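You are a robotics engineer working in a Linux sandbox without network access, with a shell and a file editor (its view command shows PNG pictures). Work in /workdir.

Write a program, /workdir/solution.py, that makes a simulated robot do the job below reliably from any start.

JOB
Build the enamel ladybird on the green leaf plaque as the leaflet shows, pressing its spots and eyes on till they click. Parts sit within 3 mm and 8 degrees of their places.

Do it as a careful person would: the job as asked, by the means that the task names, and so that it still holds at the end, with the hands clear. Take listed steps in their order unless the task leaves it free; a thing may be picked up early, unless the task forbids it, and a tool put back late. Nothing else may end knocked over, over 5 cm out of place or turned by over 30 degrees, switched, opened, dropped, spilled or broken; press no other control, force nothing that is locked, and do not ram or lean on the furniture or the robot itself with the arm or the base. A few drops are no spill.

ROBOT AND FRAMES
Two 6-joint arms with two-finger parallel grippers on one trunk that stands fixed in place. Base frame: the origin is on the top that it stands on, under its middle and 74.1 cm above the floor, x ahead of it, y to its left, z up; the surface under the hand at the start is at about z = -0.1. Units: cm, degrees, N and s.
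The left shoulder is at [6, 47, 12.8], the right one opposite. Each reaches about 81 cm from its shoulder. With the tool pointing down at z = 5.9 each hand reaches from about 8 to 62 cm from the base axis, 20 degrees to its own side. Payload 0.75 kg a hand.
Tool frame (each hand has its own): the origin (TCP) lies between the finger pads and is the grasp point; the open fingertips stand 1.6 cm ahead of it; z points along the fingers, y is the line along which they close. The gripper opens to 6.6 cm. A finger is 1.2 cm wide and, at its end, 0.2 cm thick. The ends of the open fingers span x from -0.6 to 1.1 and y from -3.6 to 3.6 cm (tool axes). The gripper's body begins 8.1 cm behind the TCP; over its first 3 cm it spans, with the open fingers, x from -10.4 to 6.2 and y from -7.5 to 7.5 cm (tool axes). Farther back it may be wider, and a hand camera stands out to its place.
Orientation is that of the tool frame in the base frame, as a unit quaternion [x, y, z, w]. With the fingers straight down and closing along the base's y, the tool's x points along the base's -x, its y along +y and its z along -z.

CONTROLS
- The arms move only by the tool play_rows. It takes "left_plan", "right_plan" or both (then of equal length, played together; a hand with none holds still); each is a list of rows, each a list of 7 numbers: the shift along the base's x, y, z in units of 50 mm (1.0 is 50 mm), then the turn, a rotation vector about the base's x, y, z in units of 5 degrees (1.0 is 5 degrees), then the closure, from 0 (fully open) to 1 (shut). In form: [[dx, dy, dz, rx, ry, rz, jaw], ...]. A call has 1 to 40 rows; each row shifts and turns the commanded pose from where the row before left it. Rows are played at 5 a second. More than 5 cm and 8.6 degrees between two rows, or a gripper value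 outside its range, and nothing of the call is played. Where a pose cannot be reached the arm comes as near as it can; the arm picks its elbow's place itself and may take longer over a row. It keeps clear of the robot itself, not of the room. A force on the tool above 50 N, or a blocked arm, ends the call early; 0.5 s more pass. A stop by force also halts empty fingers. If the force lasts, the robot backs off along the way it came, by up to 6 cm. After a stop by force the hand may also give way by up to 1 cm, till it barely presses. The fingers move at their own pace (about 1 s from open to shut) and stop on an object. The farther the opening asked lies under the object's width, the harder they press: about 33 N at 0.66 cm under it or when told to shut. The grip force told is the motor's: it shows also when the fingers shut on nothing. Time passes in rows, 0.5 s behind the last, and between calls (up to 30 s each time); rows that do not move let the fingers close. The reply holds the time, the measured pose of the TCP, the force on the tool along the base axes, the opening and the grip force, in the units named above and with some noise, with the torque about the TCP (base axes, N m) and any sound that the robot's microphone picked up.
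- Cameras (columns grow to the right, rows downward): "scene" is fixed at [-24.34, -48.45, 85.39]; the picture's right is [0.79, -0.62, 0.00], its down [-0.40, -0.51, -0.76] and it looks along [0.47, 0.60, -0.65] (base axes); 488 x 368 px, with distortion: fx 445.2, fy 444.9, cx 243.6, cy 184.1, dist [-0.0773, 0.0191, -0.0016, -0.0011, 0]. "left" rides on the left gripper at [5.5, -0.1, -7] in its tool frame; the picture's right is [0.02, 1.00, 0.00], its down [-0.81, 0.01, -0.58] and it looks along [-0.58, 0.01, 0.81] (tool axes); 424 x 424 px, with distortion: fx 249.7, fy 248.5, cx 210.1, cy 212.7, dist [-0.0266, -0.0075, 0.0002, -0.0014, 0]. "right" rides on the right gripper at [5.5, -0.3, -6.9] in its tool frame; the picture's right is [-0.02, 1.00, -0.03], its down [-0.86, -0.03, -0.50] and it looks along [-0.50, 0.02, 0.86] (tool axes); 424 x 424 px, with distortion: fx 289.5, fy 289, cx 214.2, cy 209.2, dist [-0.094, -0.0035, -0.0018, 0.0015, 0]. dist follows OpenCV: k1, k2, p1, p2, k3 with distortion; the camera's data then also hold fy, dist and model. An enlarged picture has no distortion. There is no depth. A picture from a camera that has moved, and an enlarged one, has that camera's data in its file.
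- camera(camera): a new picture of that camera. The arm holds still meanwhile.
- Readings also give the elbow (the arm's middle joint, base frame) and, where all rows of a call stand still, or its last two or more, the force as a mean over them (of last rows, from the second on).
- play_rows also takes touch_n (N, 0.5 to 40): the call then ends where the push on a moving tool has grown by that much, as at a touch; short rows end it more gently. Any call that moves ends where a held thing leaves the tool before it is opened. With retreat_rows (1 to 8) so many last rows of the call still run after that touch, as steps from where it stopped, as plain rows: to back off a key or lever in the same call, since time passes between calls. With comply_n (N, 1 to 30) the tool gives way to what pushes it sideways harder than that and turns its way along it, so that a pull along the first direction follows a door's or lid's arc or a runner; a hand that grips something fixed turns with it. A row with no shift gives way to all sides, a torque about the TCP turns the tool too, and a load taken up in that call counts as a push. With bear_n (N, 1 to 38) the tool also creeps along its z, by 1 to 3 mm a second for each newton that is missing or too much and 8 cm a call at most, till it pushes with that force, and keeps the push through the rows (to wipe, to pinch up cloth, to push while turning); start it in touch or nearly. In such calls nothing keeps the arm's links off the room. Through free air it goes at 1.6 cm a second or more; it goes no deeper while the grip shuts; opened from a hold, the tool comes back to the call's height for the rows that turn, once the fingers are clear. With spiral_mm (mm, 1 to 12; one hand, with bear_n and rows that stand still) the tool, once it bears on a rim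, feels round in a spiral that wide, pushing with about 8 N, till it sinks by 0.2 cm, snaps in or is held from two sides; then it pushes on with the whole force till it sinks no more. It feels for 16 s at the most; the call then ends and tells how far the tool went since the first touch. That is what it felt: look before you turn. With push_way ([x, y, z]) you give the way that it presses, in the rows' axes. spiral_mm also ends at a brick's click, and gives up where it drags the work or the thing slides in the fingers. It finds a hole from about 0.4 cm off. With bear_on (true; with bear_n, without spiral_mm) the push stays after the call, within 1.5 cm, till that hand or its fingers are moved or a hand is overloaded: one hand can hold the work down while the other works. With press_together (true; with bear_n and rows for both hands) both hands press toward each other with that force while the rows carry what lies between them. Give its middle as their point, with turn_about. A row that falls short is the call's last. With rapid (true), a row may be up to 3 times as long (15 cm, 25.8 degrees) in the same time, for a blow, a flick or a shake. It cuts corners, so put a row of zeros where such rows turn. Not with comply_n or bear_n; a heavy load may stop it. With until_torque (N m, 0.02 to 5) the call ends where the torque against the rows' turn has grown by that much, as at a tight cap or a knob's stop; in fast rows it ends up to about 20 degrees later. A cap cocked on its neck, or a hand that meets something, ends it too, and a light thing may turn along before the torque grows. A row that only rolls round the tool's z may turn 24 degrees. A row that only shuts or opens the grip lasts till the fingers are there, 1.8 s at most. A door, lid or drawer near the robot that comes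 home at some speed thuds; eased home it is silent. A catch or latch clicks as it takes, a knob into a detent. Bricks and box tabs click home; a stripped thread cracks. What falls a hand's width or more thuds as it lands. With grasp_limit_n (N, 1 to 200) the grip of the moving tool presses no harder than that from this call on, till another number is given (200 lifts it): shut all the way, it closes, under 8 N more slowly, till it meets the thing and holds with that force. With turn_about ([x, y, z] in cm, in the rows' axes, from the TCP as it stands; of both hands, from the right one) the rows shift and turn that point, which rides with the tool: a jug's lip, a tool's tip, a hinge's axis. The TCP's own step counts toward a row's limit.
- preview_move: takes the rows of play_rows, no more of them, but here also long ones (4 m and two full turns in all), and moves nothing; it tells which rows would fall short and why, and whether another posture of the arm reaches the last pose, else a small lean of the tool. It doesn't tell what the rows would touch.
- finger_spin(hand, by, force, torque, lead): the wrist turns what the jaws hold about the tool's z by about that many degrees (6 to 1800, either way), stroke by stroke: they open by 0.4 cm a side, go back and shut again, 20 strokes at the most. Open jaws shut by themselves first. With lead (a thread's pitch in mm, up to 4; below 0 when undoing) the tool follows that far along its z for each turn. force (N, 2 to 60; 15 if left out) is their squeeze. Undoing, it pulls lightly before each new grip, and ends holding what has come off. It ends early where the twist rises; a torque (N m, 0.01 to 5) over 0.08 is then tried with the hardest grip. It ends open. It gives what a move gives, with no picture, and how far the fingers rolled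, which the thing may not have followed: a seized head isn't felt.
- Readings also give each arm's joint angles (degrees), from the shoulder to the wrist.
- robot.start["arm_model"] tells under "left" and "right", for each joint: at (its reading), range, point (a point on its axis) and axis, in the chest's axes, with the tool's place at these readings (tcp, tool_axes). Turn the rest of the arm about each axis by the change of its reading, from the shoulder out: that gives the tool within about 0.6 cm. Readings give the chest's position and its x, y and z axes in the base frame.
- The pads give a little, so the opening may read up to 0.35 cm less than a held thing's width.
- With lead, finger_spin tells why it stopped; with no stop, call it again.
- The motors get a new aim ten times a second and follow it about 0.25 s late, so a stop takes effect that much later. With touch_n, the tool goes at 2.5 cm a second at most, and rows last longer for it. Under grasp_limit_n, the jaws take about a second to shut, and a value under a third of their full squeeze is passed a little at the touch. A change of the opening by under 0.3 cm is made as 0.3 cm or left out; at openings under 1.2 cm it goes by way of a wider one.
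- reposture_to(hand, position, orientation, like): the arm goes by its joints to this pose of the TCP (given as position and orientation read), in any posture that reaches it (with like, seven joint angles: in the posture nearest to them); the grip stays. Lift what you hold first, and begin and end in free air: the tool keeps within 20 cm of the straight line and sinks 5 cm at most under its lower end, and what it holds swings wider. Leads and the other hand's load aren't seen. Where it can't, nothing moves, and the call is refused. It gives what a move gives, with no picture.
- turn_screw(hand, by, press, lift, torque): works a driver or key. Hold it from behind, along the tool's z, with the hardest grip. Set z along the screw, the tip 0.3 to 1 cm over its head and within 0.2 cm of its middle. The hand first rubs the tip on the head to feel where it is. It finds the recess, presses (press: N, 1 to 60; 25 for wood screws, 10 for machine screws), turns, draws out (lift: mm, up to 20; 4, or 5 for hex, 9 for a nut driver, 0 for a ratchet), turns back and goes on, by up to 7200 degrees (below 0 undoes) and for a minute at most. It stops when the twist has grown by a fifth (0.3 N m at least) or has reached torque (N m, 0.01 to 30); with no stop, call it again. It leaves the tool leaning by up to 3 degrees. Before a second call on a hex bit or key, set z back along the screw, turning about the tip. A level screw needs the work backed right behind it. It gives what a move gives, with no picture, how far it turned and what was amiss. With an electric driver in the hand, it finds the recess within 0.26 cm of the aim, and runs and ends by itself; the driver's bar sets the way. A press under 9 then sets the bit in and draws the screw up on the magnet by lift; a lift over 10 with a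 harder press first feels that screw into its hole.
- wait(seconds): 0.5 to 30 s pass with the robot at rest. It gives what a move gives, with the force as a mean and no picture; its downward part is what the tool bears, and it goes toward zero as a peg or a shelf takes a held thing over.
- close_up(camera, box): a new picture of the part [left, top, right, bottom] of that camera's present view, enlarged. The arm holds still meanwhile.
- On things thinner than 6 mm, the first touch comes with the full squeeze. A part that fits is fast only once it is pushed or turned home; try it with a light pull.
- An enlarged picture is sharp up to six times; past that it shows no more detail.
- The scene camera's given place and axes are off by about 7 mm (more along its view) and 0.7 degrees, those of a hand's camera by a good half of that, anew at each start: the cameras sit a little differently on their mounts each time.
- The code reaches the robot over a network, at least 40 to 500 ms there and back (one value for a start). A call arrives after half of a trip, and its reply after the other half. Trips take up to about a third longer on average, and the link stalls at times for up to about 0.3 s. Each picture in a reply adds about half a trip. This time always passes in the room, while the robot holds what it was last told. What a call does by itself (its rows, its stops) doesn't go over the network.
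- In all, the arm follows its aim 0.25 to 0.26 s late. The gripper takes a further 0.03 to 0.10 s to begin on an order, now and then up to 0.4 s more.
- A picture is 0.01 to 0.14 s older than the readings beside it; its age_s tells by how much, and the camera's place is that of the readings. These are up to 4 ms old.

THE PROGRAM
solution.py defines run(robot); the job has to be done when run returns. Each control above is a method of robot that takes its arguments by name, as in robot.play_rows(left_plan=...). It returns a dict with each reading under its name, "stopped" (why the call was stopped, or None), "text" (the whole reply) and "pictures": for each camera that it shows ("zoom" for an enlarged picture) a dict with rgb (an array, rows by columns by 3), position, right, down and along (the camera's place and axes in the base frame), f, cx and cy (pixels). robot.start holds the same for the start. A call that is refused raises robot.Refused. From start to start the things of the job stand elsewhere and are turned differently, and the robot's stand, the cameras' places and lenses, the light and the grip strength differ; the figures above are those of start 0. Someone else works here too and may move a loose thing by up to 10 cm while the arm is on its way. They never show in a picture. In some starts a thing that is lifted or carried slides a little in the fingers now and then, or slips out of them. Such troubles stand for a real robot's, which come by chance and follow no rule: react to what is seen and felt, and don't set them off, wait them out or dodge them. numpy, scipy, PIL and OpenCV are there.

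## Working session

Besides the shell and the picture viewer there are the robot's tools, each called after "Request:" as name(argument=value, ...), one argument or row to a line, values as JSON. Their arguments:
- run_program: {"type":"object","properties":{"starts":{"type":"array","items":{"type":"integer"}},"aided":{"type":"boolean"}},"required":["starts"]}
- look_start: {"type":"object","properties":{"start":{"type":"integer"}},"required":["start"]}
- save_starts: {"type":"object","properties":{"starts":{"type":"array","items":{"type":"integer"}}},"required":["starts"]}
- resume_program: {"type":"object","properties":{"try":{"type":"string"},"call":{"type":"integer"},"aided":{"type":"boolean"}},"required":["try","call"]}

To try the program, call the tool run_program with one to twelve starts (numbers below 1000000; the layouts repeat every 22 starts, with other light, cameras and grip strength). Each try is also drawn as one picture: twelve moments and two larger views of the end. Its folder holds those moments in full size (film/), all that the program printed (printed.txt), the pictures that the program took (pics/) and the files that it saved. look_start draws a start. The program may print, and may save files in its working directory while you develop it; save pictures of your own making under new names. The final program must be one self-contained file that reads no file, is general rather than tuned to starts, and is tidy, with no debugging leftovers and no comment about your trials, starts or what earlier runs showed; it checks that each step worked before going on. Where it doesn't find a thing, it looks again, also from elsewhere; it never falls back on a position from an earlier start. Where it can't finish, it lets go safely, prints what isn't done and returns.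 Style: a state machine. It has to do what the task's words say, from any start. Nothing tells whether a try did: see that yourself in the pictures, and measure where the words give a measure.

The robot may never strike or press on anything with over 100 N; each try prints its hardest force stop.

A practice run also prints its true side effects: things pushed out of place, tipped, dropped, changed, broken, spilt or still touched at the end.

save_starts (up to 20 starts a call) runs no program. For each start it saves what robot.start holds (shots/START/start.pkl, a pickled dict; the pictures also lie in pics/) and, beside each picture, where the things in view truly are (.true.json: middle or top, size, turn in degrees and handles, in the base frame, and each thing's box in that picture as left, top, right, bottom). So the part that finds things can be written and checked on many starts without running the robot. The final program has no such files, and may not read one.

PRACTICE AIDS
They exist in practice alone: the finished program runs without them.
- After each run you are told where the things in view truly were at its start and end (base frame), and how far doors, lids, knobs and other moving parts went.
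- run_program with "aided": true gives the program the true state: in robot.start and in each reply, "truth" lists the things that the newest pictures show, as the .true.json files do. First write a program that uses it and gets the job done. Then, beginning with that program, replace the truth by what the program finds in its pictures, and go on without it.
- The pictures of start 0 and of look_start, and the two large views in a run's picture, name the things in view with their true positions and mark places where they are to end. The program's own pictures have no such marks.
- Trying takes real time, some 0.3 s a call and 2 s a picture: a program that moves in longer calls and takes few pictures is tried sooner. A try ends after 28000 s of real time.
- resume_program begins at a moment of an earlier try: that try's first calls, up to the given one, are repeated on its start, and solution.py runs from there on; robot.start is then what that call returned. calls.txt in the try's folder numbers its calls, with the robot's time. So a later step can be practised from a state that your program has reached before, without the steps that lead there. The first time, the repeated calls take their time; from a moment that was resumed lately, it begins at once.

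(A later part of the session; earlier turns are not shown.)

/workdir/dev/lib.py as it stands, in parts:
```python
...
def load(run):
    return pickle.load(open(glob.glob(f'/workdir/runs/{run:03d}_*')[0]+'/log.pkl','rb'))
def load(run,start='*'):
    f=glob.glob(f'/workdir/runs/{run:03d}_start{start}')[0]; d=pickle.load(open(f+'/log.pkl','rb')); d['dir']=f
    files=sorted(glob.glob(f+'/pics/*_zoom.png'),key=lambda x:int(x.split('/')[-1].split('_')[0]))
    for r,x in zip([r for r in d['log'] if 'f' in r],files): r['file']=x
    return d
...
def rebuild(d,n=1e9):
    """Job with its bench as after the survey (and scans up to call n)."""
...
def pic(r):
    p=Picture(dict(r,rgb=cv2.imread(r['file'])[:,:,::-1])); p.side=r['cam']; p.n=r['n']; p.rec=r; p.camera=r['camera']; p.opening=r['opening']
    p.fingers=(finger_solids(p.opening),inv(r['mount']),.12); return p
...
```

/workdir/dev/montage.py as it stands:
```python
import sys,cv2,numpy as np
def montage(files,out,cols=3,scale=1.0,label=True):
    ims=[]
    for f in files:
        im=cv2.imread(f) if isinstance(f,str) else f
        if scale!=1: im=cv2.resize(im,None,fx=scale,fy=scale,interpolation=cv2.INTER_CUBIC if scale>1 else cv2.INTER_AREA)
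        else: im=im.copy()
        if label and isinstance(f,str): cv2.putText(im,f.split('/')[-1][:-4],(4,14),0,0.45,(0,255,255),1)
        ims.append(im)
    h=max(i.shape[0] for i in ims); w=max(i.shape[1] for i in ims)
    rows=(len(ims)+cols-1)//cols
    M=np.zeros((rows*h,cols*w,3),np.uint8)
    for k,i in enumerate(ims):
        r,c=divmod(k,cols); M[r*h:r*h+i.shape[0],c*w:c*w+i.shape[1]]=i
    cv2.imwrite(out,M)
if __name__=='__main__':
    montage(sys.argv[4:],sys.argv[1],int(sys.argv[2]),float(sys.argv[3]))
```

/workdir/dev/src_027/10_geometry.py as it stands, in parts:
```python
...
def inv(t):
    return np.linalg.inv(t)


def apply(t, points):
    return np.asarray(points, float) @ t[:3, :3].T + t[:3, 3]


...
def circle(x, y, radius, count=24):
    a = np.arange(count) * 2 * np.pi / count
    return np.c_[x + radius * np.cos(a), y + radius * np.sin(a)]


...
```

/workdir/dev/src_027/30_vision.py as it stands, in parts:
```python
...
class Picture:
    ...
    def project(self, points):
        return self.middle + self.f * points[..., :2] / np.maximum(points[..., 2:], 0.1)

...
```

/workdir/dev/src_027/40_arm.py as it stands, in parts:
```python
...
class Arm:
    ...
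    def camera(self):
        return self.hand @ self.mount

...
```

View /workdir/view/m.png

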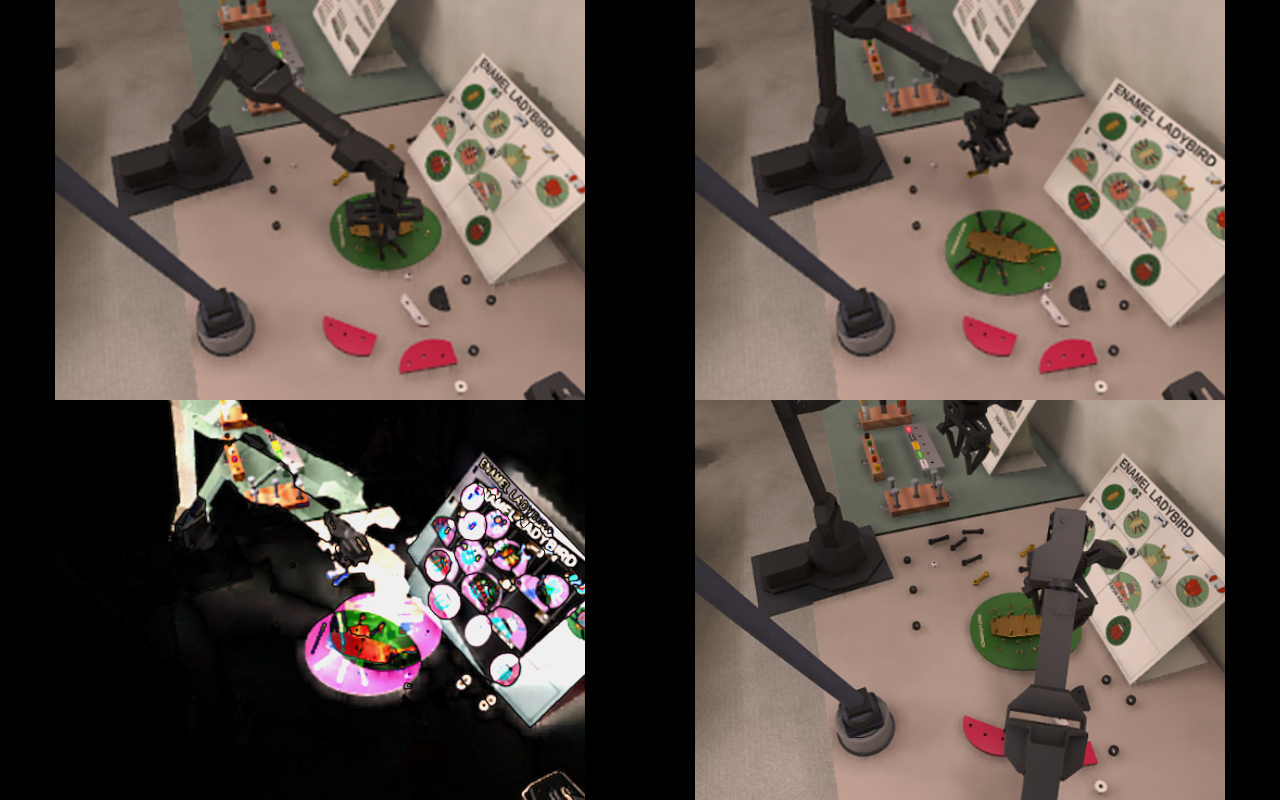

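```bash
cd /workdir; cat dev/lib.py; grep -nE "^\[(3[6-9][0-9]|4[0-6][0-9])\]" runs/027_start153/trace.txt | cut -c1-200
```

```text
import glob,sys,pickle,time
sys.path.insert(0,'/workdir/dev')
for _f in sorted(glob.glob('/workdir/src/*.py')):
    exec(compile(open(_f).read(),_f,'exec'))
from montage import montage
np.set_printoptions(precision=3,suppress=True,linewidth=170)
def draw(pic,items,scale=1,text=''):
    im=cv2.resize(pic.rgb[:,:,::-1],None,fx=scale,fy=scale,interpolation=cv2.INTER_CUBIC).copy()
    cols=[(255,0,255),(255,255,0),(0,255,255),(0,0,255)]
    for k,it in enumerate(items):
        solids,placed=it[:2]
        pts,w=outline_samples(solids,placed,pic,it[2] if len(it)>2 else (),spacing=4/scale)
        for u in pic.project(apply(placed,pts)):
            u=np.round((u+.5)*scale-.5).astype(int); im[u[1],u[0]]=cols[k%4]
    if text: cv2.putText(im,text,(4,14),0,0.45,(0,255,255),1)
    return im
def load(run):
    return pickle.load(open(glob.glob(f'/workdir/runs/{run:03d}_*')[0]+'/log.pkl','rb'))
def load(run,start='*'):
    f=glob.glob(f'/workdir/runs/{run:03d}_start{start}')[0]; d=pickle.load(open(f+'/log.pkl','rb')); d['dir']=f
    files=sorted(glob.glob(f+'/pics/*_zoom.png'),key=lambda x:int(x.split('/')[-1].split('_')[0]))
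    for r,x in zip([r for r in d['log'] if 'f' in r],files): r['file']=x
    return d
def plot(series,w=600,h=300,text=''):
    im=np.full((h,w,3),255,np.uint8); A=np.vstack([np.c_[x,y] for x,y in series]); lo,hi=A.min(0),A.max(0)+1e-9
    for (x,y),c in zip(series,[(0,0,0),(0,0,255),(255,0,0),(0,160,0),(200,0,200),(0,160,200)]):
        u=(np.c_[x,y]-lo)/(hi-lo)*[w-20,-(h-30)]+[10,h-10]
        cv2.polylines(im,[u.astype(np.int32)],False,c,1,cv2.LINE_AA)
        for p in u.astype(int): cv2.circle(im,tuple(map(int,p)),2,c,-1)
    cv2.putText(im,f'{text} x {lo[0]:.2f}..{hi[0]:.2f} y {lo[1]:.2f}..{hi[1]:.2f}',(4,14),0,0.45,(0,0,0),1)
    return im
def pics(d,tag,test=lambda r:True,final=True):
    import re
    end=[r for r in d['log'] if r['tag']=='end']; out=[]
    ch={s:Chain(d['start'],s) for s in('left','right')}
    for r in d['log']:
        if 'f' in r and re.search(tag,r['tag']) and test(r):
            p=Picture(r if 'rgb' in r else dict(r,rgb=cv2.imread(r['file'])[:,:,::-1])); p.side=r['cam']; p.n=r.get('n'); p.rec=r; p.angles=r['angles']; p.opening=r['opening']; p.camera=r['camera']; M=r['mount']
            if end and final:
                M=end[0]['mounts'][r['cam']]; p.camera=ch[r['cam']].forward(p.angles+end[0]['offsets'][r['cam']])@M
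            p.fingers=(finger_solids(p.opening),inv(M),.12); out.append(p)
    return out
def truth(d):
    T={}
    for r in [d['start']]+d['log']:
        for t in r.get('truth') or []: T[(t['name'],)+tuple(t['centre'][:2])]=t
    return list(T.values())
class Dummy:
    Refused=RuntimeError
    def preview_move(s,**k): return dict(text='')
    def __init__(s,d):
        s.start=dict(d['start']); s.start['pictures']={k:dict(v,rgb=np.zeros((8,8,3),np.uint8)) for k,v in s.start['pictures'].items()}
ALL=[s for st in STEPS for s in st]
def rebuild(d,n=1e9):
    """Job with its bench as after the survey (and scans up to call n)."""
    job=Job(Dummy(d)); b=job.bench; r=[r for r in d['log'] if r['n']<=n][-1]
    b.table,b.size,b.plaque=r['table'],r['size'],r['plaque']; b.seated=[ALL[i] for i in r['seated']]; job.todo=[s for s in ALL if s not in b.seated]
    for a in b.arms: a.mount=[r for r in d['log'] if r['cam']==a.side][-1]['mount']
    b.fixed+=boards(pics(d,'survey'),b.table)
    K={k.name:k for k in KINDS}
    if 'loose' in r: b.loose=[Part(K[k],w,b.size,s) for k,w,s in r['loose']]; return job
    for p in pics(d,'view',lambda r:r['state']=='survey'):
        mid=on_plane(p,np.array([212.,212]),b.table); b.casts[p.side]=p.rec['cast']
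        for q in find_parts(p,KINDS,b.size,b.table,mid,p.rec['cast']):
            if not b.on_plaque(q) and clearance(b.fixed,q.middle[None])>0 and not any(map(q.clashes,b.loose)): b.loose.append(q)
    return job
def pic(r):
    p=Picture(dict(r,rgb=cv2.imread(r['file'])[:,:,::-1])); p.side=r['cam']; p.n=r['n']; p.rec=r; p.camera=r['camera']; p.opening=r['opening']
    p.fingers=(finger_solids(p.opening),inv(r['mount']),.12); return p
K={k.name:k for k in KINDS}
143:[381] 446s release (4, 'leg')
145:[384] 450s check (4, 'leg')
148:[387] 453s tick_off (4, 'leg')
149:[387] 453s choose (5, 'leg')
151:[387] 454s pick (5, 'leg')
157:[413] 477s lay_aside (5, 'leg')
158:[423] 495s choose (5, 'leg')
160:[423] 495s pick (5, 'leg')
166:[452] 521s fit (5, 'leg')
170:[455] 527s follow_plaque (5, 'leg')
171:[458] 540s fit (5, 'leg')
```

```bash
cd /workdir/dev; PYTHONPATH=. python3 - <<'E'
from lib import *
d=load('027',153)
print(type(d), d.keys() if isinstance(d,dict) else len(d))
E
```

```text
Traceback (most recent call last):
  File "<stdin>", line 1, in <module>
  File "/workdir/dev/lib.py", line 4, in <module>
    exec(compile(open(_f).read(),_f,'exec'))
    ~~~~^^^^^^^^^^^^^^^^^^^^^^^^^^^^^^^^^^^^
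  File "/workdir/src/10_geometry.py", line 13, in <module>
    import cv2
ModuleNotFoundError: No module named 'cv2'
```

```bash
cd /workdir/dev; which -a python python3; python -c "import cv2; print(cv2.__version__)"; cat build.sh; cat trace.py
```

```text
/bin/python
/bin/python3
4.12.0
#!/bin/bash
# build.sh [tweak files...]: traced build
cd /workdir; cat src/*.py dev/trace.py "$@" > solution.py; mkdir -p /tmp/smoke; cd /tmp/smoke; python3 /workdir/solution.py


# ======== development tracing
import pickle,time,sys,os
np.set_printoptions(precision=2,suppress=True,linewidth=200)
LOG=[]; TR=open('trace.txt','w'); T0=time.time(); os.makedirs('ov',exist_ok=True)
def say(*a): print(*a,file=TR,flush=True)
class Spy:
    def __init__(s,r): s.r=r; s.start=r.start; s.Refused=r.Refused; s.last={}; s.n=0
    def __getattr__(s,n):
        def f(**k):
            s.last=getattr(s.r,n)(**k); s.n+=1
            if s.last.get('stopped'): say('  STOP',s.n,s.last['stopped']); print('STOP',s.n,s.last['stopped'])
            for l in s.last['text'].split('\n'):
                if any(w in l.lower() for w in('sound','click','thud','heard','out of reach')): say('  SOUND',s.n,l)
            return s.last
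        return f
_look=Arm.look
def look(arm,*a,**k):
    p=_look(arm,*a,**k); p.n=arm.robot.n+1; b=JOB.bench
    LOG.append(dict(tag=sys._getframe(1).f_code.co_name,state=STATE,n=p.n,cam=arm.side,f=p.f,cx=p.middle[0]+.5,cy=p.middle[1]+.5,position=p.told[:3,3],right=p.told[:3,0],down=p.told[:3,1],along=p.told[:3,2],
        angles=p.angles,camera=p.camera,opening=arm.opening,mount=arm.mount,truth=arm.robot.last.get('truth'),plaque=b.plaque,size=b.size,table=b.table,
        seated=[ALL.index(s) for s in b.seated],seat=ALL.index(JOB.seat) if JOB.todo else None,held=JOB.held,grip=JOB.grip and JOB.grip.pose,loose=[(q.kind.name,q.pose,q.score) for q in b.loose],cast=b.casts.get(arm.side),
        kind=JOB.part and JOB.part.kind.name,pose=JOB.part and JOB.part.pose))
    return p
Arm.look=look
ALL=[s for st in STEPS for s in st]; STATE=''
_init=Fit.__init__
def init(fit,*a,**k):
    _init(fit,*a,**k); fr=sys._getframe(1); names=[]
    while fr: names.append(fr.f_code.co_name); fr=fr.f_back
    if 'find_parts' in names or 'search_plaque' in names or 'fit_fallen' in names or STATE in('prepare','calibrate'): return
    who=[n for n in names if n not in('sight','fit_part','fit_either_way','<genexpr>','<listcomp>')][0]; p=fit.pictures[0]; T=fit.place(fit.x)[0]
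    if who=='inspect' and len(fit.solids)<9: say(f'  #{p.n} inspect1 sup {fit.support:.2f}/{fit.count} x',fit.x); return
    say(f'  #{p.n} {who} sup {fit.support:.2f}/{fit.count} x',fit.x)
    im=(255*(p.rgb[:,:,::-1]/255.)**.75).astype(np.uint8).copy()
    for u in np.round(p.project(apply(T,outline_samples(fit.solids,T,p,fit.screens[0],5)[0]))).astype(int): im[u[1],u[0]]=(255,255,0)
    cv2.putText(im,f'{p.n} {who} {fit.support:.2f}',(4,14),0,0.5,(0,255,255),1); cv2.imwrite(f'ov/{p.n:04d}{who}.png',im)
Fit.__init__=init
_lower=Arm.lower
def lower(arm,point,goal,gate,*a,**k):
    E=[]; f0=arm.follow
    def fol(*a,**k):
        E.append(apply(arm.hand,point)-goal); return f0(*a,**k)
    arm.follow=fol; H=arm.hand
    try: r=_lower(arm,point,goal,gate,*a,**k)
    finally: del arm.follow
    E.append(apply(arm.hand,point)-goal)
    say(f'  lower gate {gate:.2f}:',' '.join(f'{norm(e[:2])*100:.0f}@{e[2]*100:.0f}' for e in E),'turned',gap(H,arm.hand)[3:],f'stretch {arm.chain.stretch(arm.hand):.0f}')
    return r
Arm.lower=lower
_push=Arm.push
def push(arm,b):
    H=arm.hand; r=_push(arm,b); say('  push',b,gap(H,arm.hand)[:3],arm.force,arm.opening); return r
_wig=Arm.wiggle
def wig(arm,*a):
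    H=arm.hand; _wig(arm,*a); say('  WIGGLE',gap(H,arm.hand))
Arm.wiggle=wig
Arm.push=push
_open=Arm.open_to
def open_to(arm,w,**k):
    H=arm.hand; _open(arm,w,**k)
    if w==0 or STATE=='release': say(f'  jaws {w:.2f} ->',arm.opening,gap(H,arm.hand))
Arm.open_to=open_to
def traced(name):
    f=getattr(Job,name)
    def g(job):
        global STATE; STATE=name; b=job.bench
        say(f'[{job.robot.n}] {time.time()-T0:.0f}s {name}',(ALL.index(job.seat),job.seat.kind.name) if job.todo else '')
        if name in ODD: print(job.robot.n,name,job.todo and ALL.index(job.seat),end='; ')
        r=f(job)
        if name=='calibrate': say(job.calibration.x,(job.calibration._misses(job.calibration.x)**2).sum(1).round(0))
        if name in('survey','relocate','search'): say('  ',len(b.fixed)-6,[f'{p.kind.name} {p.middle[0]:.0f},{p.middle[1]:.0f} {p.score:.2f}' for p in sorted(b.loose,key=lambda p:p.kind.name)])
        if name=='choose' and r==job.pick: say('  ',job.arm.side,job.part.middle,f'yaw {yaw_of(job.grip.on(job.part.pose)):.0f} grip {yaw_of(job.grip.pose):.0f} tilt {tilt_of(job.grip.pose):.0f} at {job.grip.pose[:3,3]} skew {job.grip.skew} open {job.grip.opening:.1f}',None if job.aside is None else job.aside[:2,3])
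        return r
    g.__name__=name; setattr(Job,name,g)
USUAL='prepare find_plaque calibrate survey choose pick lay_aside fit press release check finish report inspect tick_off'.split()
ODD=[n for n,f in vars(Job).items() if callable(f) and n[0]!='_' and n not in USUAL+['run','tried','after_trouble']]
for _n in USUAL+ODD:
    if hasattr(Job,_n): traced(_n)
_ff=fit_fallen
def fit_fallen(suspect,eye,pictures,table,things):
    t=time.time(); r=_ff(suspect,eye,pictures,table,things); T=[(t['centre'],t['tilt']) for t in JOB.robot.last.get('truth') or [] if r.kind.name in t['name'] and norm(t['centre']-r.middle)<3]
    say(f'  #{pictures[0].n} fallen {suspect.score:.2f} {r.score:.2f}',r.middle,f'tilt {tilt_of(r.pose):.0f} truth',T,f'{time.time()-t:.0f}s')
    LOG[-1]['fallen']=dict(kind=r.kind.name,suspect=suspect.pose,eye=eye,ns=[p.n for p in pictures],result=r.pose,score=r.score,truth=T); ims=[]
    for p in pictures:
        im=(255*(p.rgb[:,:,::-1]/255.)**.75).astype(np.uint8).copy(); W=inv(p.camera)@r.placed
        for u in np.round(p.project(apply(W,outline_samples(r.kind.solids,W,p,(),4)[0]))).astype(int): im[u[1],u[0]]=(255,255,0)
        cv2.putText(im,f'{p.n} {r.score:.2f}',(4,14),0,0.5,(0,255,255),1); ims.append(im)
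    cv2.imwrite(f'ov/{pictures[0].n:04d}fallen.png',np.hstack(ims))
    return r
def tweak(job): pass
def run(robot):
    global JOB
    robot=Spy(robot); JOB=Job(robot); tweak(JOB)
    try: JOB.run()
    finally:
        st=dict(robot.start); st['pictures']={k:{a:b for a,b in v.items() if a!='rgb'} for k,v in st['pictures'].items()}
        pickle.dump({'start':st,'log':LOG},open('log.pkl','wb')); print(f'{time.time()-T0:.0f}s real')
```

```bash
cd /workdir/dev; cat > t19.py <<'E'
from lib import *
d=load(27,153)
ims=[]
for r in d['log']:
    if 380<=r['n']<=460:
        print(r['n'],r['state'],r['tag'],r['camera'][:3,3], r['f'])
        im=cv2.imread(r['file']); cv2.putText(im,f"{r['n']} {r['state']}",(4,14),0,0.5,(0,255,255),1); ims.append(cv2.resize(im,(280,280)))
while len(ims)%5: ims.append(ims[0]*0)
cv2.imwrite('../view/m.png',np.vstack([np.hstack(ims[i:i+5]) for i in range(0,len(ims),5)]))
E
python t19.py; sed -n 384,458p ../runs/027_start153/calls.txt | cut -c1-170
```

```text
387 check _sight_plaque [33.927 -0.222 14.91 ] 868.2
388 check check [33.927 -0.222 14.91 ] 706.0
391 pick _sight_loose [51.939 34.844 11.781] 566.2
394 pick _sight_loose [51.638 34.531  5.872] 721.8
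410 pick _sight_loose [51.685 34.733  4.081] 830.4
427 pick _sight_loose [ 8.892 13.744 15.232] 680.0
430 pick _sight_loose [ 8.978 13.808  9.954] 579.5
449 pick _sight_loose [ 8.889 13.9    8.051] 524.2
455 fit _sight_held [34.295  9.769 15.164] 557.1
456 fit _sight_plaque [34.295  9.769 15.164] 729.0
459 follow_plaque view [ 23.303 -15.013  29.285] 292.9
384 613.7 s play_rows
385 615.4 s play_rows
386 615.6 s close_up
387 616.0 s close_up
388 621.5 s play_rows
389 623.1 s play_rows
390 623.3 s close_up
391 625.6 s play_rows
392 627.5 s play_rows
393 627.7 s close_up
394 628.7 s play_rows
395 629.6 s play_rows
396 630.5 s play_rows
397 631.4 s play_rows
398 632.3 s play_rows
399 633.1 s play_rows
400 634.0 s play_rows
401 634.9 s play_rows
402 635.8 s play_rows
403 636.7 s play_rows
404 637.6 s play_rows
405 638.5 s play_rows
406 639.3 s play_rows
407 640.2 s play_rows
408 641.5 s play_rows
409 641.7 s close_up
410 643.4 s play_rows
411 644.5 s play_rows
412 646.5 s play_rows
413 649.0 s play_rows
414 655.1 s play_rows
415 657.8 s play_rows
416 659.5 s play_rows
417 660.4 s play_rows
418 661.3 s play_rows
419 662.2 s play_rows
420 663.5 s play_rows
421 665.6 s play_rows
422 667.7 s play_rows
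423 670.0 s play_rows
424 673.3 s play_rows
425 675.0 s play_rows
426 675.2 s close_up
427 677.4 s play_rows
428 679.3 s play_rows
429 679.5 s close_up
430 680.6 s play_rows
431 681.5 s play_rows
432 682.4 s play_rows
433 683.2 s play_rows
434 684.1 s play_rows
435 685.0 s play_rows
436 685.9 s play_rows
437 686.8 s play_rows
438 687.7 s play_rows
439 688.6 s play_rows
440 689.5 s play_rows
441 690.4 s play_rows
442 691.3 s play_rows
443 692.2 s play_rows
444 693.1 s play_rows
445 694.0 s play_rows
446 694.9 s play_rows
447 696.1 s play_rows
448 696.3 s close_up
449 698.0 s play_rows
450 699.1 s play_rows
451 701.2 s play_rows
452 703.7 s play_rows
453 709.0 s play_rows
454 709.2 s close_up
455 709.6 s close_up
456 716.3 s play_rows
457 721.8 s play_rows
458 722.0 s close_up
```

View /workdir/view/m.png

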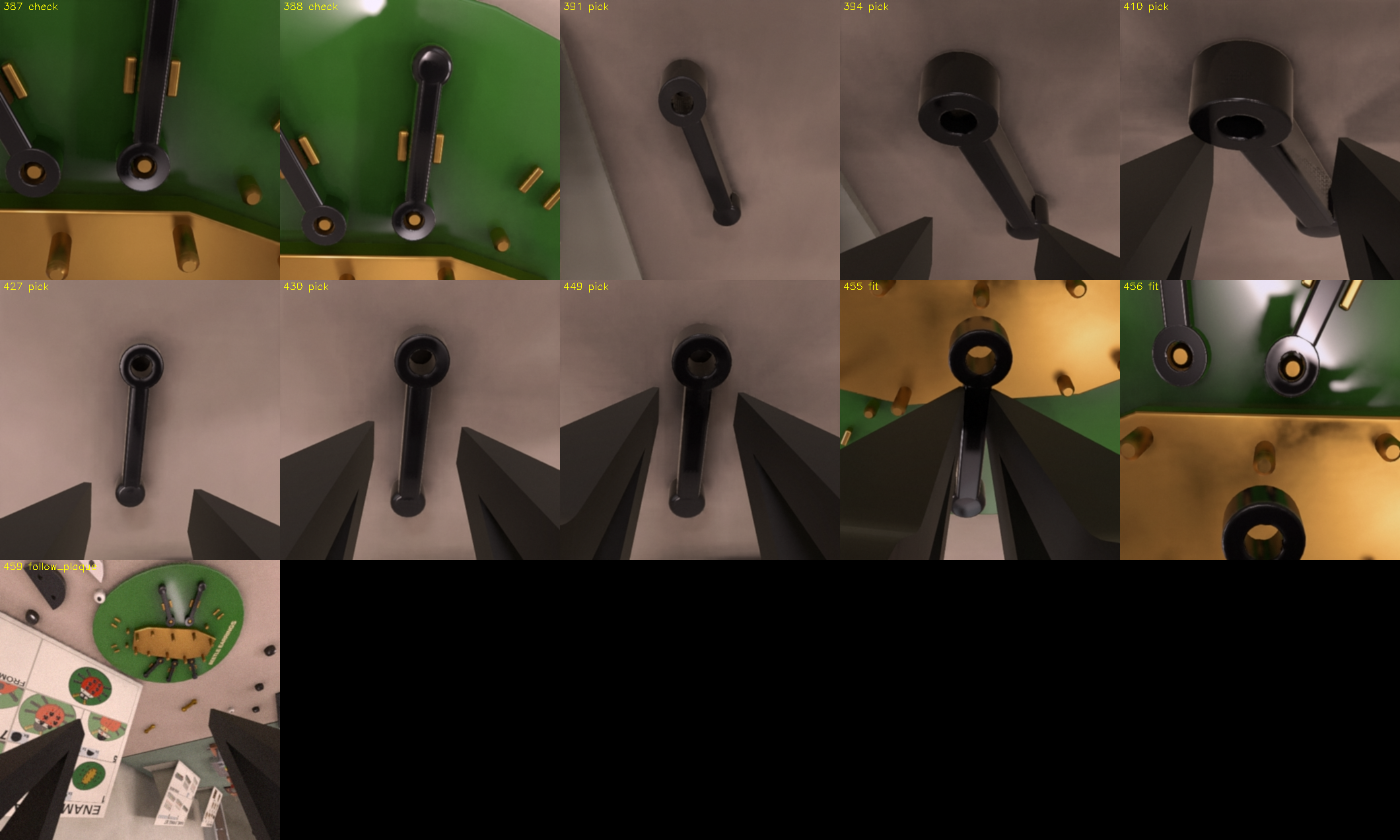

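```bash
cd /workdir/dev; cat > t19.py <<'E'
from lib import *
d=load(27,153)
job=rebuild(d,388); b=job.bench
for s in b.fixed[6:]: print(s.points.round(1).tolist())
ims=[]
for r in d['log']:
    if r['n'] in (391,394,410,459) or (r['state']=='survey' and r['tag']=='survey' and r['cam']=='left'):
        p=pic(r); im=cv2.imread(r['file']); im=(255*(im/255.)**.7).astype(np.uint8)
        for s in b.fixed[6:]:
            P=s.points
            for i in range(len(P)):
                for j in range(i):
                    L=P[i]+np.linspace(0,1,200)[:,None]*(P[j]-P[i]); c=apply(inv(p.camera),L); c=c[c[:,2]>1]
                    if (i-j) in (1,4) or (i,j) in ((3,0),(7,4)):
                        for u in p.project(c):
                            if 0<=u[0]<423 and 0<=u[1]<423: cv2.circle(im,(int(u[0]),int(u[1])),1,(255,255,0),-1)
        cv2.putText(im,f"{r['n']} {r['state']}",(4,14),0,0.5,(0,255,255),1); ims.append(im)
while len(ims)%4: ims.append(ims[0]*0)
cv2.imwrite('../view/m.png',np.vstack([np.hstack(ims[i:i+4]) for i in range(0,len(ims),4)]))
E
python t19.py; sed -n 1,140p ../src/40_arm.py
```

```text
[[50.9, -12.3, -0.6], [68.8, -14.2, -0.6], [73.4, 28.5, -0.6], [55.5, 30.4, -0.6], [66.9, -14.0, 27.3], [68.8, -14.2, 27.3], [73.4, 28.5, 27.3], [71.4, 28.7, 27.3]]
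[[44.3, -55.9, -0.6], [63.8, -58.2, -0.6], [65.7, -42.3, -0.6], [46.1, -40.0, -0.6], [61.8, -57.9, 29.0], [63.8, -58.2, 29.0], [65.7, -42.3, 29.0], [63.7, -42.1, 29.0]]

# ---------------------------------------------------------------- the arms
# Hand frame: origin between the fingertips' ends, z toward the wrist, camera on the -x side.

TOOL_TO_HAND = pose((0.23, 0, 1.9), np.diag([-1.0, 1.0, -1.0]))
HAND_TO_TOOL = inv(TOOL_TO_HAND)
REAL_JOINTS = [0, 1, 3, 4, 5, 6]
FRICTION = np.array([0.32, 0.6, 0.36, 0.2, 0.2, 0.45])      # lead of a joint's aim before it moves
STIFFNESS = np.array([43, 265, 227, 78, 37, 10.4]) * 1.745   # N cm per degree
FULL_OPENING, FULL_STRETCH = 6.63, 58.5
SETTLED = np.array([0.012, 0.012, 0.02, 0.1, 0.1, 0.1])
GRIPPER = np.array([point for block in (
    ((-2.7, 2.7), (-4, 4), (6.5,)),                             # the fingers' roots
    ((-3.2, 0, 3.4), np.linspace(-7.6, 7.6, 7), (8.3, 12.3)),   # their rail
    ((-6.7,), (-1, 1), (8, 10)),                                # the camera
    ((5.5, 8, 10.8), (-2.5, 2.5), (11.5, 16.5)),                # the bracket opposite
    ((-4, 4), (-4, 4), (17, 24)),                               # the wrist
) for point in itertools.product(*block)])


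def gap(now, target):
    """Shift and rotation vector from one pose to another, in base axes."""
    return np.r_[target[:3, 3] - now[:3, 3], rotvec(target[:3, :3] @ now[:3, :3].T)]


def moved(t, by):
    """A pose shifted, and turned about its own origin, in base axes."""
    return pose(t[:3, 3] + by[:3], rot(by[3:]) @ t[:3, :3])


def raised(t, height):
    return pose((0, 0, height)) @ t


def finger(inner, side, length):
    """The end of a finger, without the edges where it is cut off."""
    solid = Solid(np.vstack([level(box(-0.467 - 0.282 * z, 0.467 + 0.153 * z, side * (inner + 0.015 * z),
                                       side * (inner + 0.167 + 0.247 * z)), z) for z in (0, length)]))
    real = solid.points[solid.ends][..., 2].min(1) < length
    solid.ends, solid.faces, solid.sharp = solid.ends[real], solid.faces[real], solid.sharp[real]
    return solid


def finger_solids(opening):
    return [finger(opening / 2 + 0.06, side, 8.0) for side in (1, -1)]


def finger_points(opening):
    """Points on the fingers' corners, for keeping them off things."""
    return np.array([(x, side * (opening / 2 + y), z) for z in (0, 0.35, 0.7, 1.4, 2.2, 3, 5)
                     for x in (-0.467 - 0.282 * z, 0, 0.467 + 0.153 * z)
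                     for y in (0.06, 0.23 + 0.247 * z) for side in (1, -1)])


class Chain:
    """One arm's kinematics, from joint angles to the hand frame and back."""

    def __init__(self, start, side):
        model = start["arm_model"][side]
        chest = pose(np.subtract(start[side + "_position"], model["tcp"]))
        self.zero, self.range, points, axes = (np.array(model[key], float)[REAL_JOINTS]
                                               for key in ("at", "range", "point", "axis"))
        self.points, self.axes = apply(chest, points), axes / norm(axes)[:, None]
        turn = Rotation.from_matrix(np.transpose(model["tool_axes"])).as_matrix()
        self.hand = chest @ pose(model["tcp"], turn) @ TOOL_TO_HAND
        self.shoulder = self.points[1]
        self.wrist = apply(inv(self.hand), self.points[4])

    def jacobian(self, joints):
        """The hand's pose, and its shift and turn per degree of each joint."""
        t, points, axes = np.eye(4), [], []
        for point, axis, angle in zip(self.points, self.axes, joints - self.zero):
            points.append(t[:3, :3] @ point + t[:3, 3])
            axes.append(t[:3, :3] @ axis)
            turn = rot(axis * angle)
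            t = t @ pose(point - turn @ point, turn)
        t = t @ self.hand
        return t, np.vstack([np.radians(np.cross(axes, t[:3, 3] - points)).T, np.transpose(axes)])

    def forward(self, joints):
        return self.jacobian(joints)[0]

    def inverse(self, target, joints, weights=(1, 1, 1, 0.3, 0.3, 0.3), hold=0.0):
        """Joint angles near the given ones that come closest to the target."""
        first, weights = joints, np.array(weights, float)
        for _ in range(30):
            hand, jacobian = self.jacobian(joints)
            rows = jacobian * weights[:, None]
            step = np.linalg.solve(rows.T @ rows + (hold + 1e-5) * np.eye(6),
                                   rows.T @ (gap(hand, target) * weights) + hold * (first - joints))
            joints = joints + step * min(1, 20 / (abs(step).max() + 1e-9))
            joints[:5] = np.clip(joints[:5], *self.range[:5].T)
            if abs(step).max() < 0.01:
                break
        return joints

    def bearing(self, point):
        return np.degrees(np.arctan2(*(point - self.shoulder)[1::-1]))

    def stretch(self, hand):
        return norm(apply(hand, self.wrist) - self.shoulder)

    def _polar(self, joints):
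        """The hand's bearing, reach, height, yaw (with whole turns) and lean."""
        hand = self.forward(joints)
        turned = yaw_of(self.hand) + (joints - self.zero)[[0, 5]] @ np.sign(self.axes[[0, 5], 2])
        lean = rotvec(rot((0, 0, -yaw_of(hand))) @ hand[:3, :3])
        return np.r_[self.bearing(hand[:3, 3]), norm(hand[:2, 3] - self.shoulder[:2]), hand[2, 3],
                     turned + wrap(yaw_of(hand) - turned), lean]

    def route(self, begin, end, drawn_in=0.0):
        """Joint angles along a way round the shoulder that keeps a held part level.

        With drawn_in the hand first comes that share of the way to an easy reach.
        """
        stops = [self._polar(begin), self._polar(end)]
        if drawn_in:
            stops[1:1] = [stop + drawn_in * (28 - stop[1]) * np.eye(7)[1] for stop in stops]
        route = [begin]
        for a, b in zip(stops, stops[1:]):
            count = int(max(abs(b - a) / [2.5, 2, 2, 5, 3, 3, 3])) + 1
            for bearing, reach, z, yaw, *lean in np.linspace(a, b, count + 1)[1:]:
                place = rot((0, 0, bearing)) @ [reach, 0, z] + self.shoulder * [1, 1, 0]
                hand = flat(*place, yaw) @ pose(turn=lean)
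                excess = max(self.stretch(hand) - FULL_STRETCH - 0.5, 0)
                hand[:3, 3] -= rot((0, 0, bearing)) @ [1.1 * excess, 0, 0]
                route.append(self.inverse(hand, route[-1]))
        return route

    def solve(self, target):
        """Elbow-up joint angles for a pose, or None if it is not comfortably in reach."""
        wrist = apply(target, self.wrist)
        if self.stretch(target) > FULL_STRETCH:
            return None
        joints = np.array([0.0, 5.0, 100.0, 0.0, 75.0, 0.0])
        joints[0] = self.zero[0] + self.axes[0, 2] * (self.bearing(wrist) - self.bearing(self.points[4]))
        hand, jacobian = self.jacobian(joints)
        joints[5] = np.sign(jacobian[5, 5]) * yaw_of(target @ inv(hand))
        joints = self.inverse(target, joints)
        joints[5] = wrap(joints[5])
```

View /workdir/view/m.png

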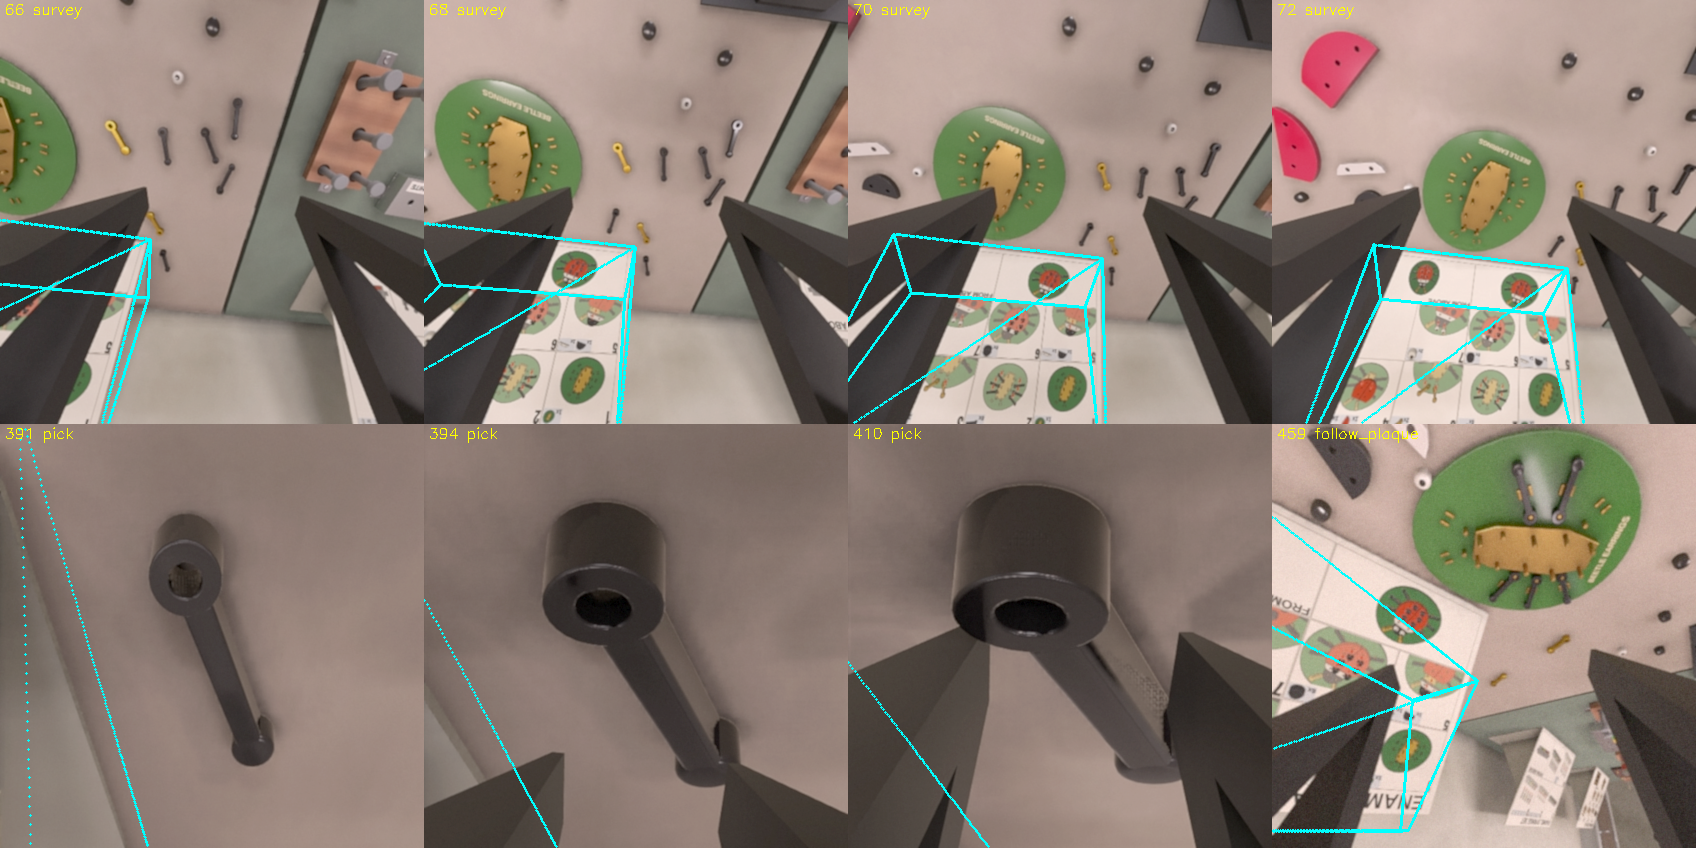

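```bash
cd /workdir; sed -n 140,400p src/40_arm.py; cat > solution.py <<'E'
def run(robot):
    s=robot.start
    print(s['t'], s['left_position'], s['left_force'])
    r=robot.camera(camera='scene')
    for t in r.get('truth') or []:
        print(t['name'],t.get('centre'),t.get('turn'))
E
```

```text
        joints[5] = wrap(joints[5])
        inside = (joints > self.range[:, 0] + 9).all() and (joints < self.range[:, 1] - 9).all()
        if inside and joints[4] > 15 and abs(gap(self.forward(joints), target)).max() < 0.05:
            return joints
        return None


class Arm:
    """An arm with its camera. Poses are true ones, as far as it has been calibrated."""

    def __init__(self, robot, side):
        self.robot, self.side = robot, side
        self.chain = Chain(robot.start, side)
        self.offsets = np.zeros(6)      # true joint angles minus read ones
        self.lead = np.zeros(6)         # the joints' aims minus their angles, within friction
        self.excess = np.zeros(6)       # and beyond it, as gathered in fine moves
        self.jaw = self.load = 0.0
        self.clicked = False
        self.read(robot.start)
        self.told_mount = inv(self.hand) @ Picture(robot.start["pictures"][side]).told
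        self.mount = self.told_mount

    def read(self, reply):
        told = pose(reply[self.side + "_position"],
                    Rotation.from_quat(reply[self.side + "_orientation"]).as_matrix())
        rounded = np.array(reply[self.side + "_joint angles"], float)[REAL_JOINTS]
        self.angles = self.chain.inverse(told @ TOOL_TO_HAND, rounded, (100, 100, 100, 25, 25, 25), 900)
        self.opening = reply[self.side + "_gripper_width"]
        self.force = np.array(reply[self.side + "_force"], float)
        self.listen(reply)

    def listen(self, reply):
        self.clicked |= bool(re.search("heard:.*(snap|click)", reply["text"]))

    @property
    def holding(self):
        return self.jaw == 1 and self.opening > 0.15

    @property
    def joints(self):
        return self.angles + self.offsets

    @property
    def hand(self):
        return self.chain.forward(self.joints)

    @property
    def camera(self):
        return self.hand @ self.mount

    def play(self, steps, **options):
        """Plays rows given as shifts (cm) and turns (degrees) of the tool."""
        rows = []
        for step in np.asarray(steps, float):
            count = int(max(norm(step[:3]) / 4, norm(step[3:]) / 7)) + 1
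            rows += [(step / count / 5).tolist() + [self.jaw]] * count
        for first in range(0, len(rows), 40):
            reply = self.robot.play_rows(**{self.side + "_plan": rows[first:first + 40]}, **options)
            self.read(reply)
            if reply["stopped"]:
                self.lead, self.excess, self.load = np.zeros(6), np.zeros(6), 0.0
                return False
        return True

    def play_aims(self, aims, **options):
        """Moves the joints' aims through these angles, the first being the present ones."""
        tools = [self.chain.forward(aim) @ HAND_TO_TOOL for aim in aims]
        return self.play([gap(a, b) for a, b in zip(tools, tools[1:])], **options)

    def reaches(self, target, above):
        """Asks the robot, where the arm has to fold up tightly, whether it can come down on a pose."""
        if self.chain.stretch(target) > 28:
            return True
        route = self.chain.route(self.joints, self.chain.solve(above))
        aims = route[:-1:4] + [route[-1], self.chain.solve(target)]
        tools = [raised(self.chain.forward(joints - self.offsets), -0.4 * (joints is aims[-1])) @ HAND_TO_TOOL
                 for joints in aims]
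        rows = [(gap(a, b) / 5).tolist() + [self.jaw] for a, b in zip(tools, tools[1:])]
        reply = self.robot.preview_move(**{self.side + "_plan": rows})
        return not re.search(rf"fall short: [^(]*\b{len(rows)}\b", reply["text"])

    def open_to(self, opening, **options):
        self.jaw = float(np.clip(1 - opening / FULL_OPENING, 0, 1))
        for _ in range(6):
            before = self.opening
            self.play(np.zeros((2, 6)), **options)
            if abs(self.opening - before) < 0.1 or abs(self.opening - opening) < 0.1:
                break

    def has_lost(self):
        """Whether the fingers, given time to shut, hold nothing."""
        self.open_to(0)
        return not self.holding

    def follow(self, path, turn=True):
        """Leads the hand through nearby poses, a row each, aiming ahead for the friction.

        Rows that turn are less exact than those that only shift, so fine moves do not turn.
        """
        joints, lead = self.joints, self.lead
        steps = []
        for target in path:
            hand, jacobian = self.chain.jacobian(joints)
            wanted, back = gap(hand, target), np.linalg.inv(jacobian)
            step, went = np.zeros(6), np.zeros(6)
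            for _ in range(150):
                miss = (wanted - jacobian @ went) * [1, 1, 1, turn, turn, turn]
                step += 0.6 * (miss - np.clip(miss, -SETTLED, SETTLED))
                ahead = lead + back @ step
                went = ahead - np.clip(ahead, -FRICTION, FRICTION)
            joints, lead = joints + went, ahead - went
            steps.append(gap(hand @ HAND_TO_TOOL, moved(hand, step) @ HAND_TO_TOOL) if turn else step)
        if not self.play(steps):
            return False
        ahead = lead + joints - self.joints
        self.lead = np.clip(ahead, -FRICTION, FRICTION)
        self.excess = self.excess + ahead - self.lead
        return True

    def slide(self, target, pace=1.0, turn=True):
        """A straight move, pace cm a row."""
        hand = self.hand
        way = gap(hand, target)
        count = int(max(norm(way[:3]) / pace, norm(way[3:]) / 4)) + 1
        done = self.follow([moved(hand, way * (k + 1) / count) for k in range(count)], turn)
        self.excess = np.zeros(6)
        return done

    def lift(self, height):
        """Straight up, slowly at first."""
        self.ease()
        hand = self.hand
        self.slide(raised(hand, min(height, 0.8)), 0.12, turn=False)
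        return self.slide(raised(hand, height), 0.8, turn=False)

    def draw_back(self):
        """Draws leaning fingers out from under what they have let go."""
        self.slide(pose(self.hand[:3, 2] * [2.5, 2.5, 0.6]) @ self.hand, 0.3, turn=False)

    def lower(self, point, goal, gate, within=0.06):
        """Brings a point of the hand frame straight down on the goal, and tells how far above it ended.

        It passes the height gate only when it is centred, and gives up where something bears it.
        """
        waited, stalled, self.excess = 0, 0, np.zeros(6)
        for _ in range(60):
            miss = goal - apply(self.hand, point)
            height = -miss[2]
            if height < 0.05 or stalled > 6:
                break
            if height > gate and not stalled:
                self.excess = np.zeros(6)
            step = min(np.clip(0.4 * (height - gate), 0.08, 0.12 if stalled else 0.4), height)
            if gate - 0.05 < height < gate + 0.2 and norm(miss[:2]) > within and waited < 6:
                step, waited = 0, waited + 1
            sideways = miss[:2] * (0.3 if stalled > 1 and height < gate else 1)
            if not self.follow([moved(self.hand, np.r_[sideways, -step, 0, 0, 0])], turn=False):
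                break
            sunk = height + goal[2] - apply(self.hand, point)[2]
            stalled = 0 if sunk > 0.03 else stalled + (step > 0)
        return apply(self.hand, point)[2] - goal[2]

    def set_down(self, height):
        """Lowers the hand by about this height, or till something bears it; tells how much was left."""
        z, stalled, self.excess = self.hand[2, 3] - height, 0, np.zeros(6)
        while height > 0.05 and stalled < 5:
            if not self.follow([raised(self.hand, -np.clip(height / 2, 0.1, 0.15 if stalled else 0.4))], turn=False):
                break
            stalled += self.hand[2, 3] - z > height - 0.03
            height = self.hand[2, 3] - z
        self.ease()
        return height

    def ease(self):
        """Stops pushing on what has held the hand back."""
        back = -(self.chain.jacobian(self.joints)[1] @ self.excess) * [1, 1, 1, 0, 0, 0]
        self.excess = np.zeros(6)
        if norm(back) > 0.15:
            self.play([back / 3] * 3)

    def wiggle(self, point, angle):
        """Turns the hand to and fro about the upright through one of its points, still bearing down."""
        joints, pivot = self.joints, pose(apply(self.hand, point))
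        tools = [pivot @ flat(0, 0, 0, angle * np.sin(phase)) @ inv(pivot) @ self.hand @ HAND_TO_TOOL
                 for phase in np.linspace(0, 2 * np.pi, 17)]
        if self.play([gap(a, b) for a, b in zip(tools, tools[1:])]):
            self.excess = self.excess + joints - self.joints

    def push(self, force):
        """Bears down with this force (N), by aiming each joint as far ahead as it has to give."""
        give = -np.degrees(self.chain.jacobian(self.joints)[1][2]) / STIFFNESS
        ramp = np.r_[np.linspace(self.load, force, int(abs(force - self.load) / 2) + 2), force, force]
        self.load = force
        return self.play_aims([self.angles + give * load for load in ramp])

    def swing(self, route):
        """Plays a route of joint angles through free air."""
        leads = [self.lead]
        for step in np.diff(route, axis=0):
            leads.append(np.clip(leads[-1] + step, -FRICTION, FRICTION))
        aims = [joints - self.offsets + lead for joints, lead in zip(route, leads)]
        self.lead = leads[-1]
        return self.play_aims(aims + aims[-1:])

    def look(self, points=None, margin=1.15):
        """A picture of the whole view, or enlarged around these points."""
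        low, high = np.zeros(2), np.full(2, 424.0)
        if points is not None:
            data = self.robot.start["pictures"][self.side]
            seen = apply(inv(self.camera), points)
            xy = np.clip(seen[:, :2] / np.maximum(seen[:, 2:], 1), -1.1, 1.1)
            r2 = (xy ** 2).sum(1, keepdims=True)
            xy *= 1 + data["dist"][0] * r2 + data["dist"][1] * r2 ** 2
            pixels = np.clip(xy * data["f"] + [data["cx"], data["cy"]], low, high)
            side = np.clip(np.ptp(pixels, axis=0).max() * margin, high[0] / 5.5, high[0])
            low = np.clip((pixels.max(0) + pixels.min(0) - side) / 2, 0, high - side)
            high = low + side
        reply = self.robot.close_up(camera=self.side, box=[float(v) for v in (*low, *high)])
        self.listen(reply)
        picture = Picture(reply["pictures"]["zoom"])
        self.angles = self.chain.inverse(picture.told @ inv(self.told_mount), self.angles)
        picture.side, picture.camera = self.side, self.camera
        picture.angles, picture.opening = self.angles, self.opening
        picture.fingers = (finger_solids(self.opening), inv(self.mount), 0.12)
        return picture
```

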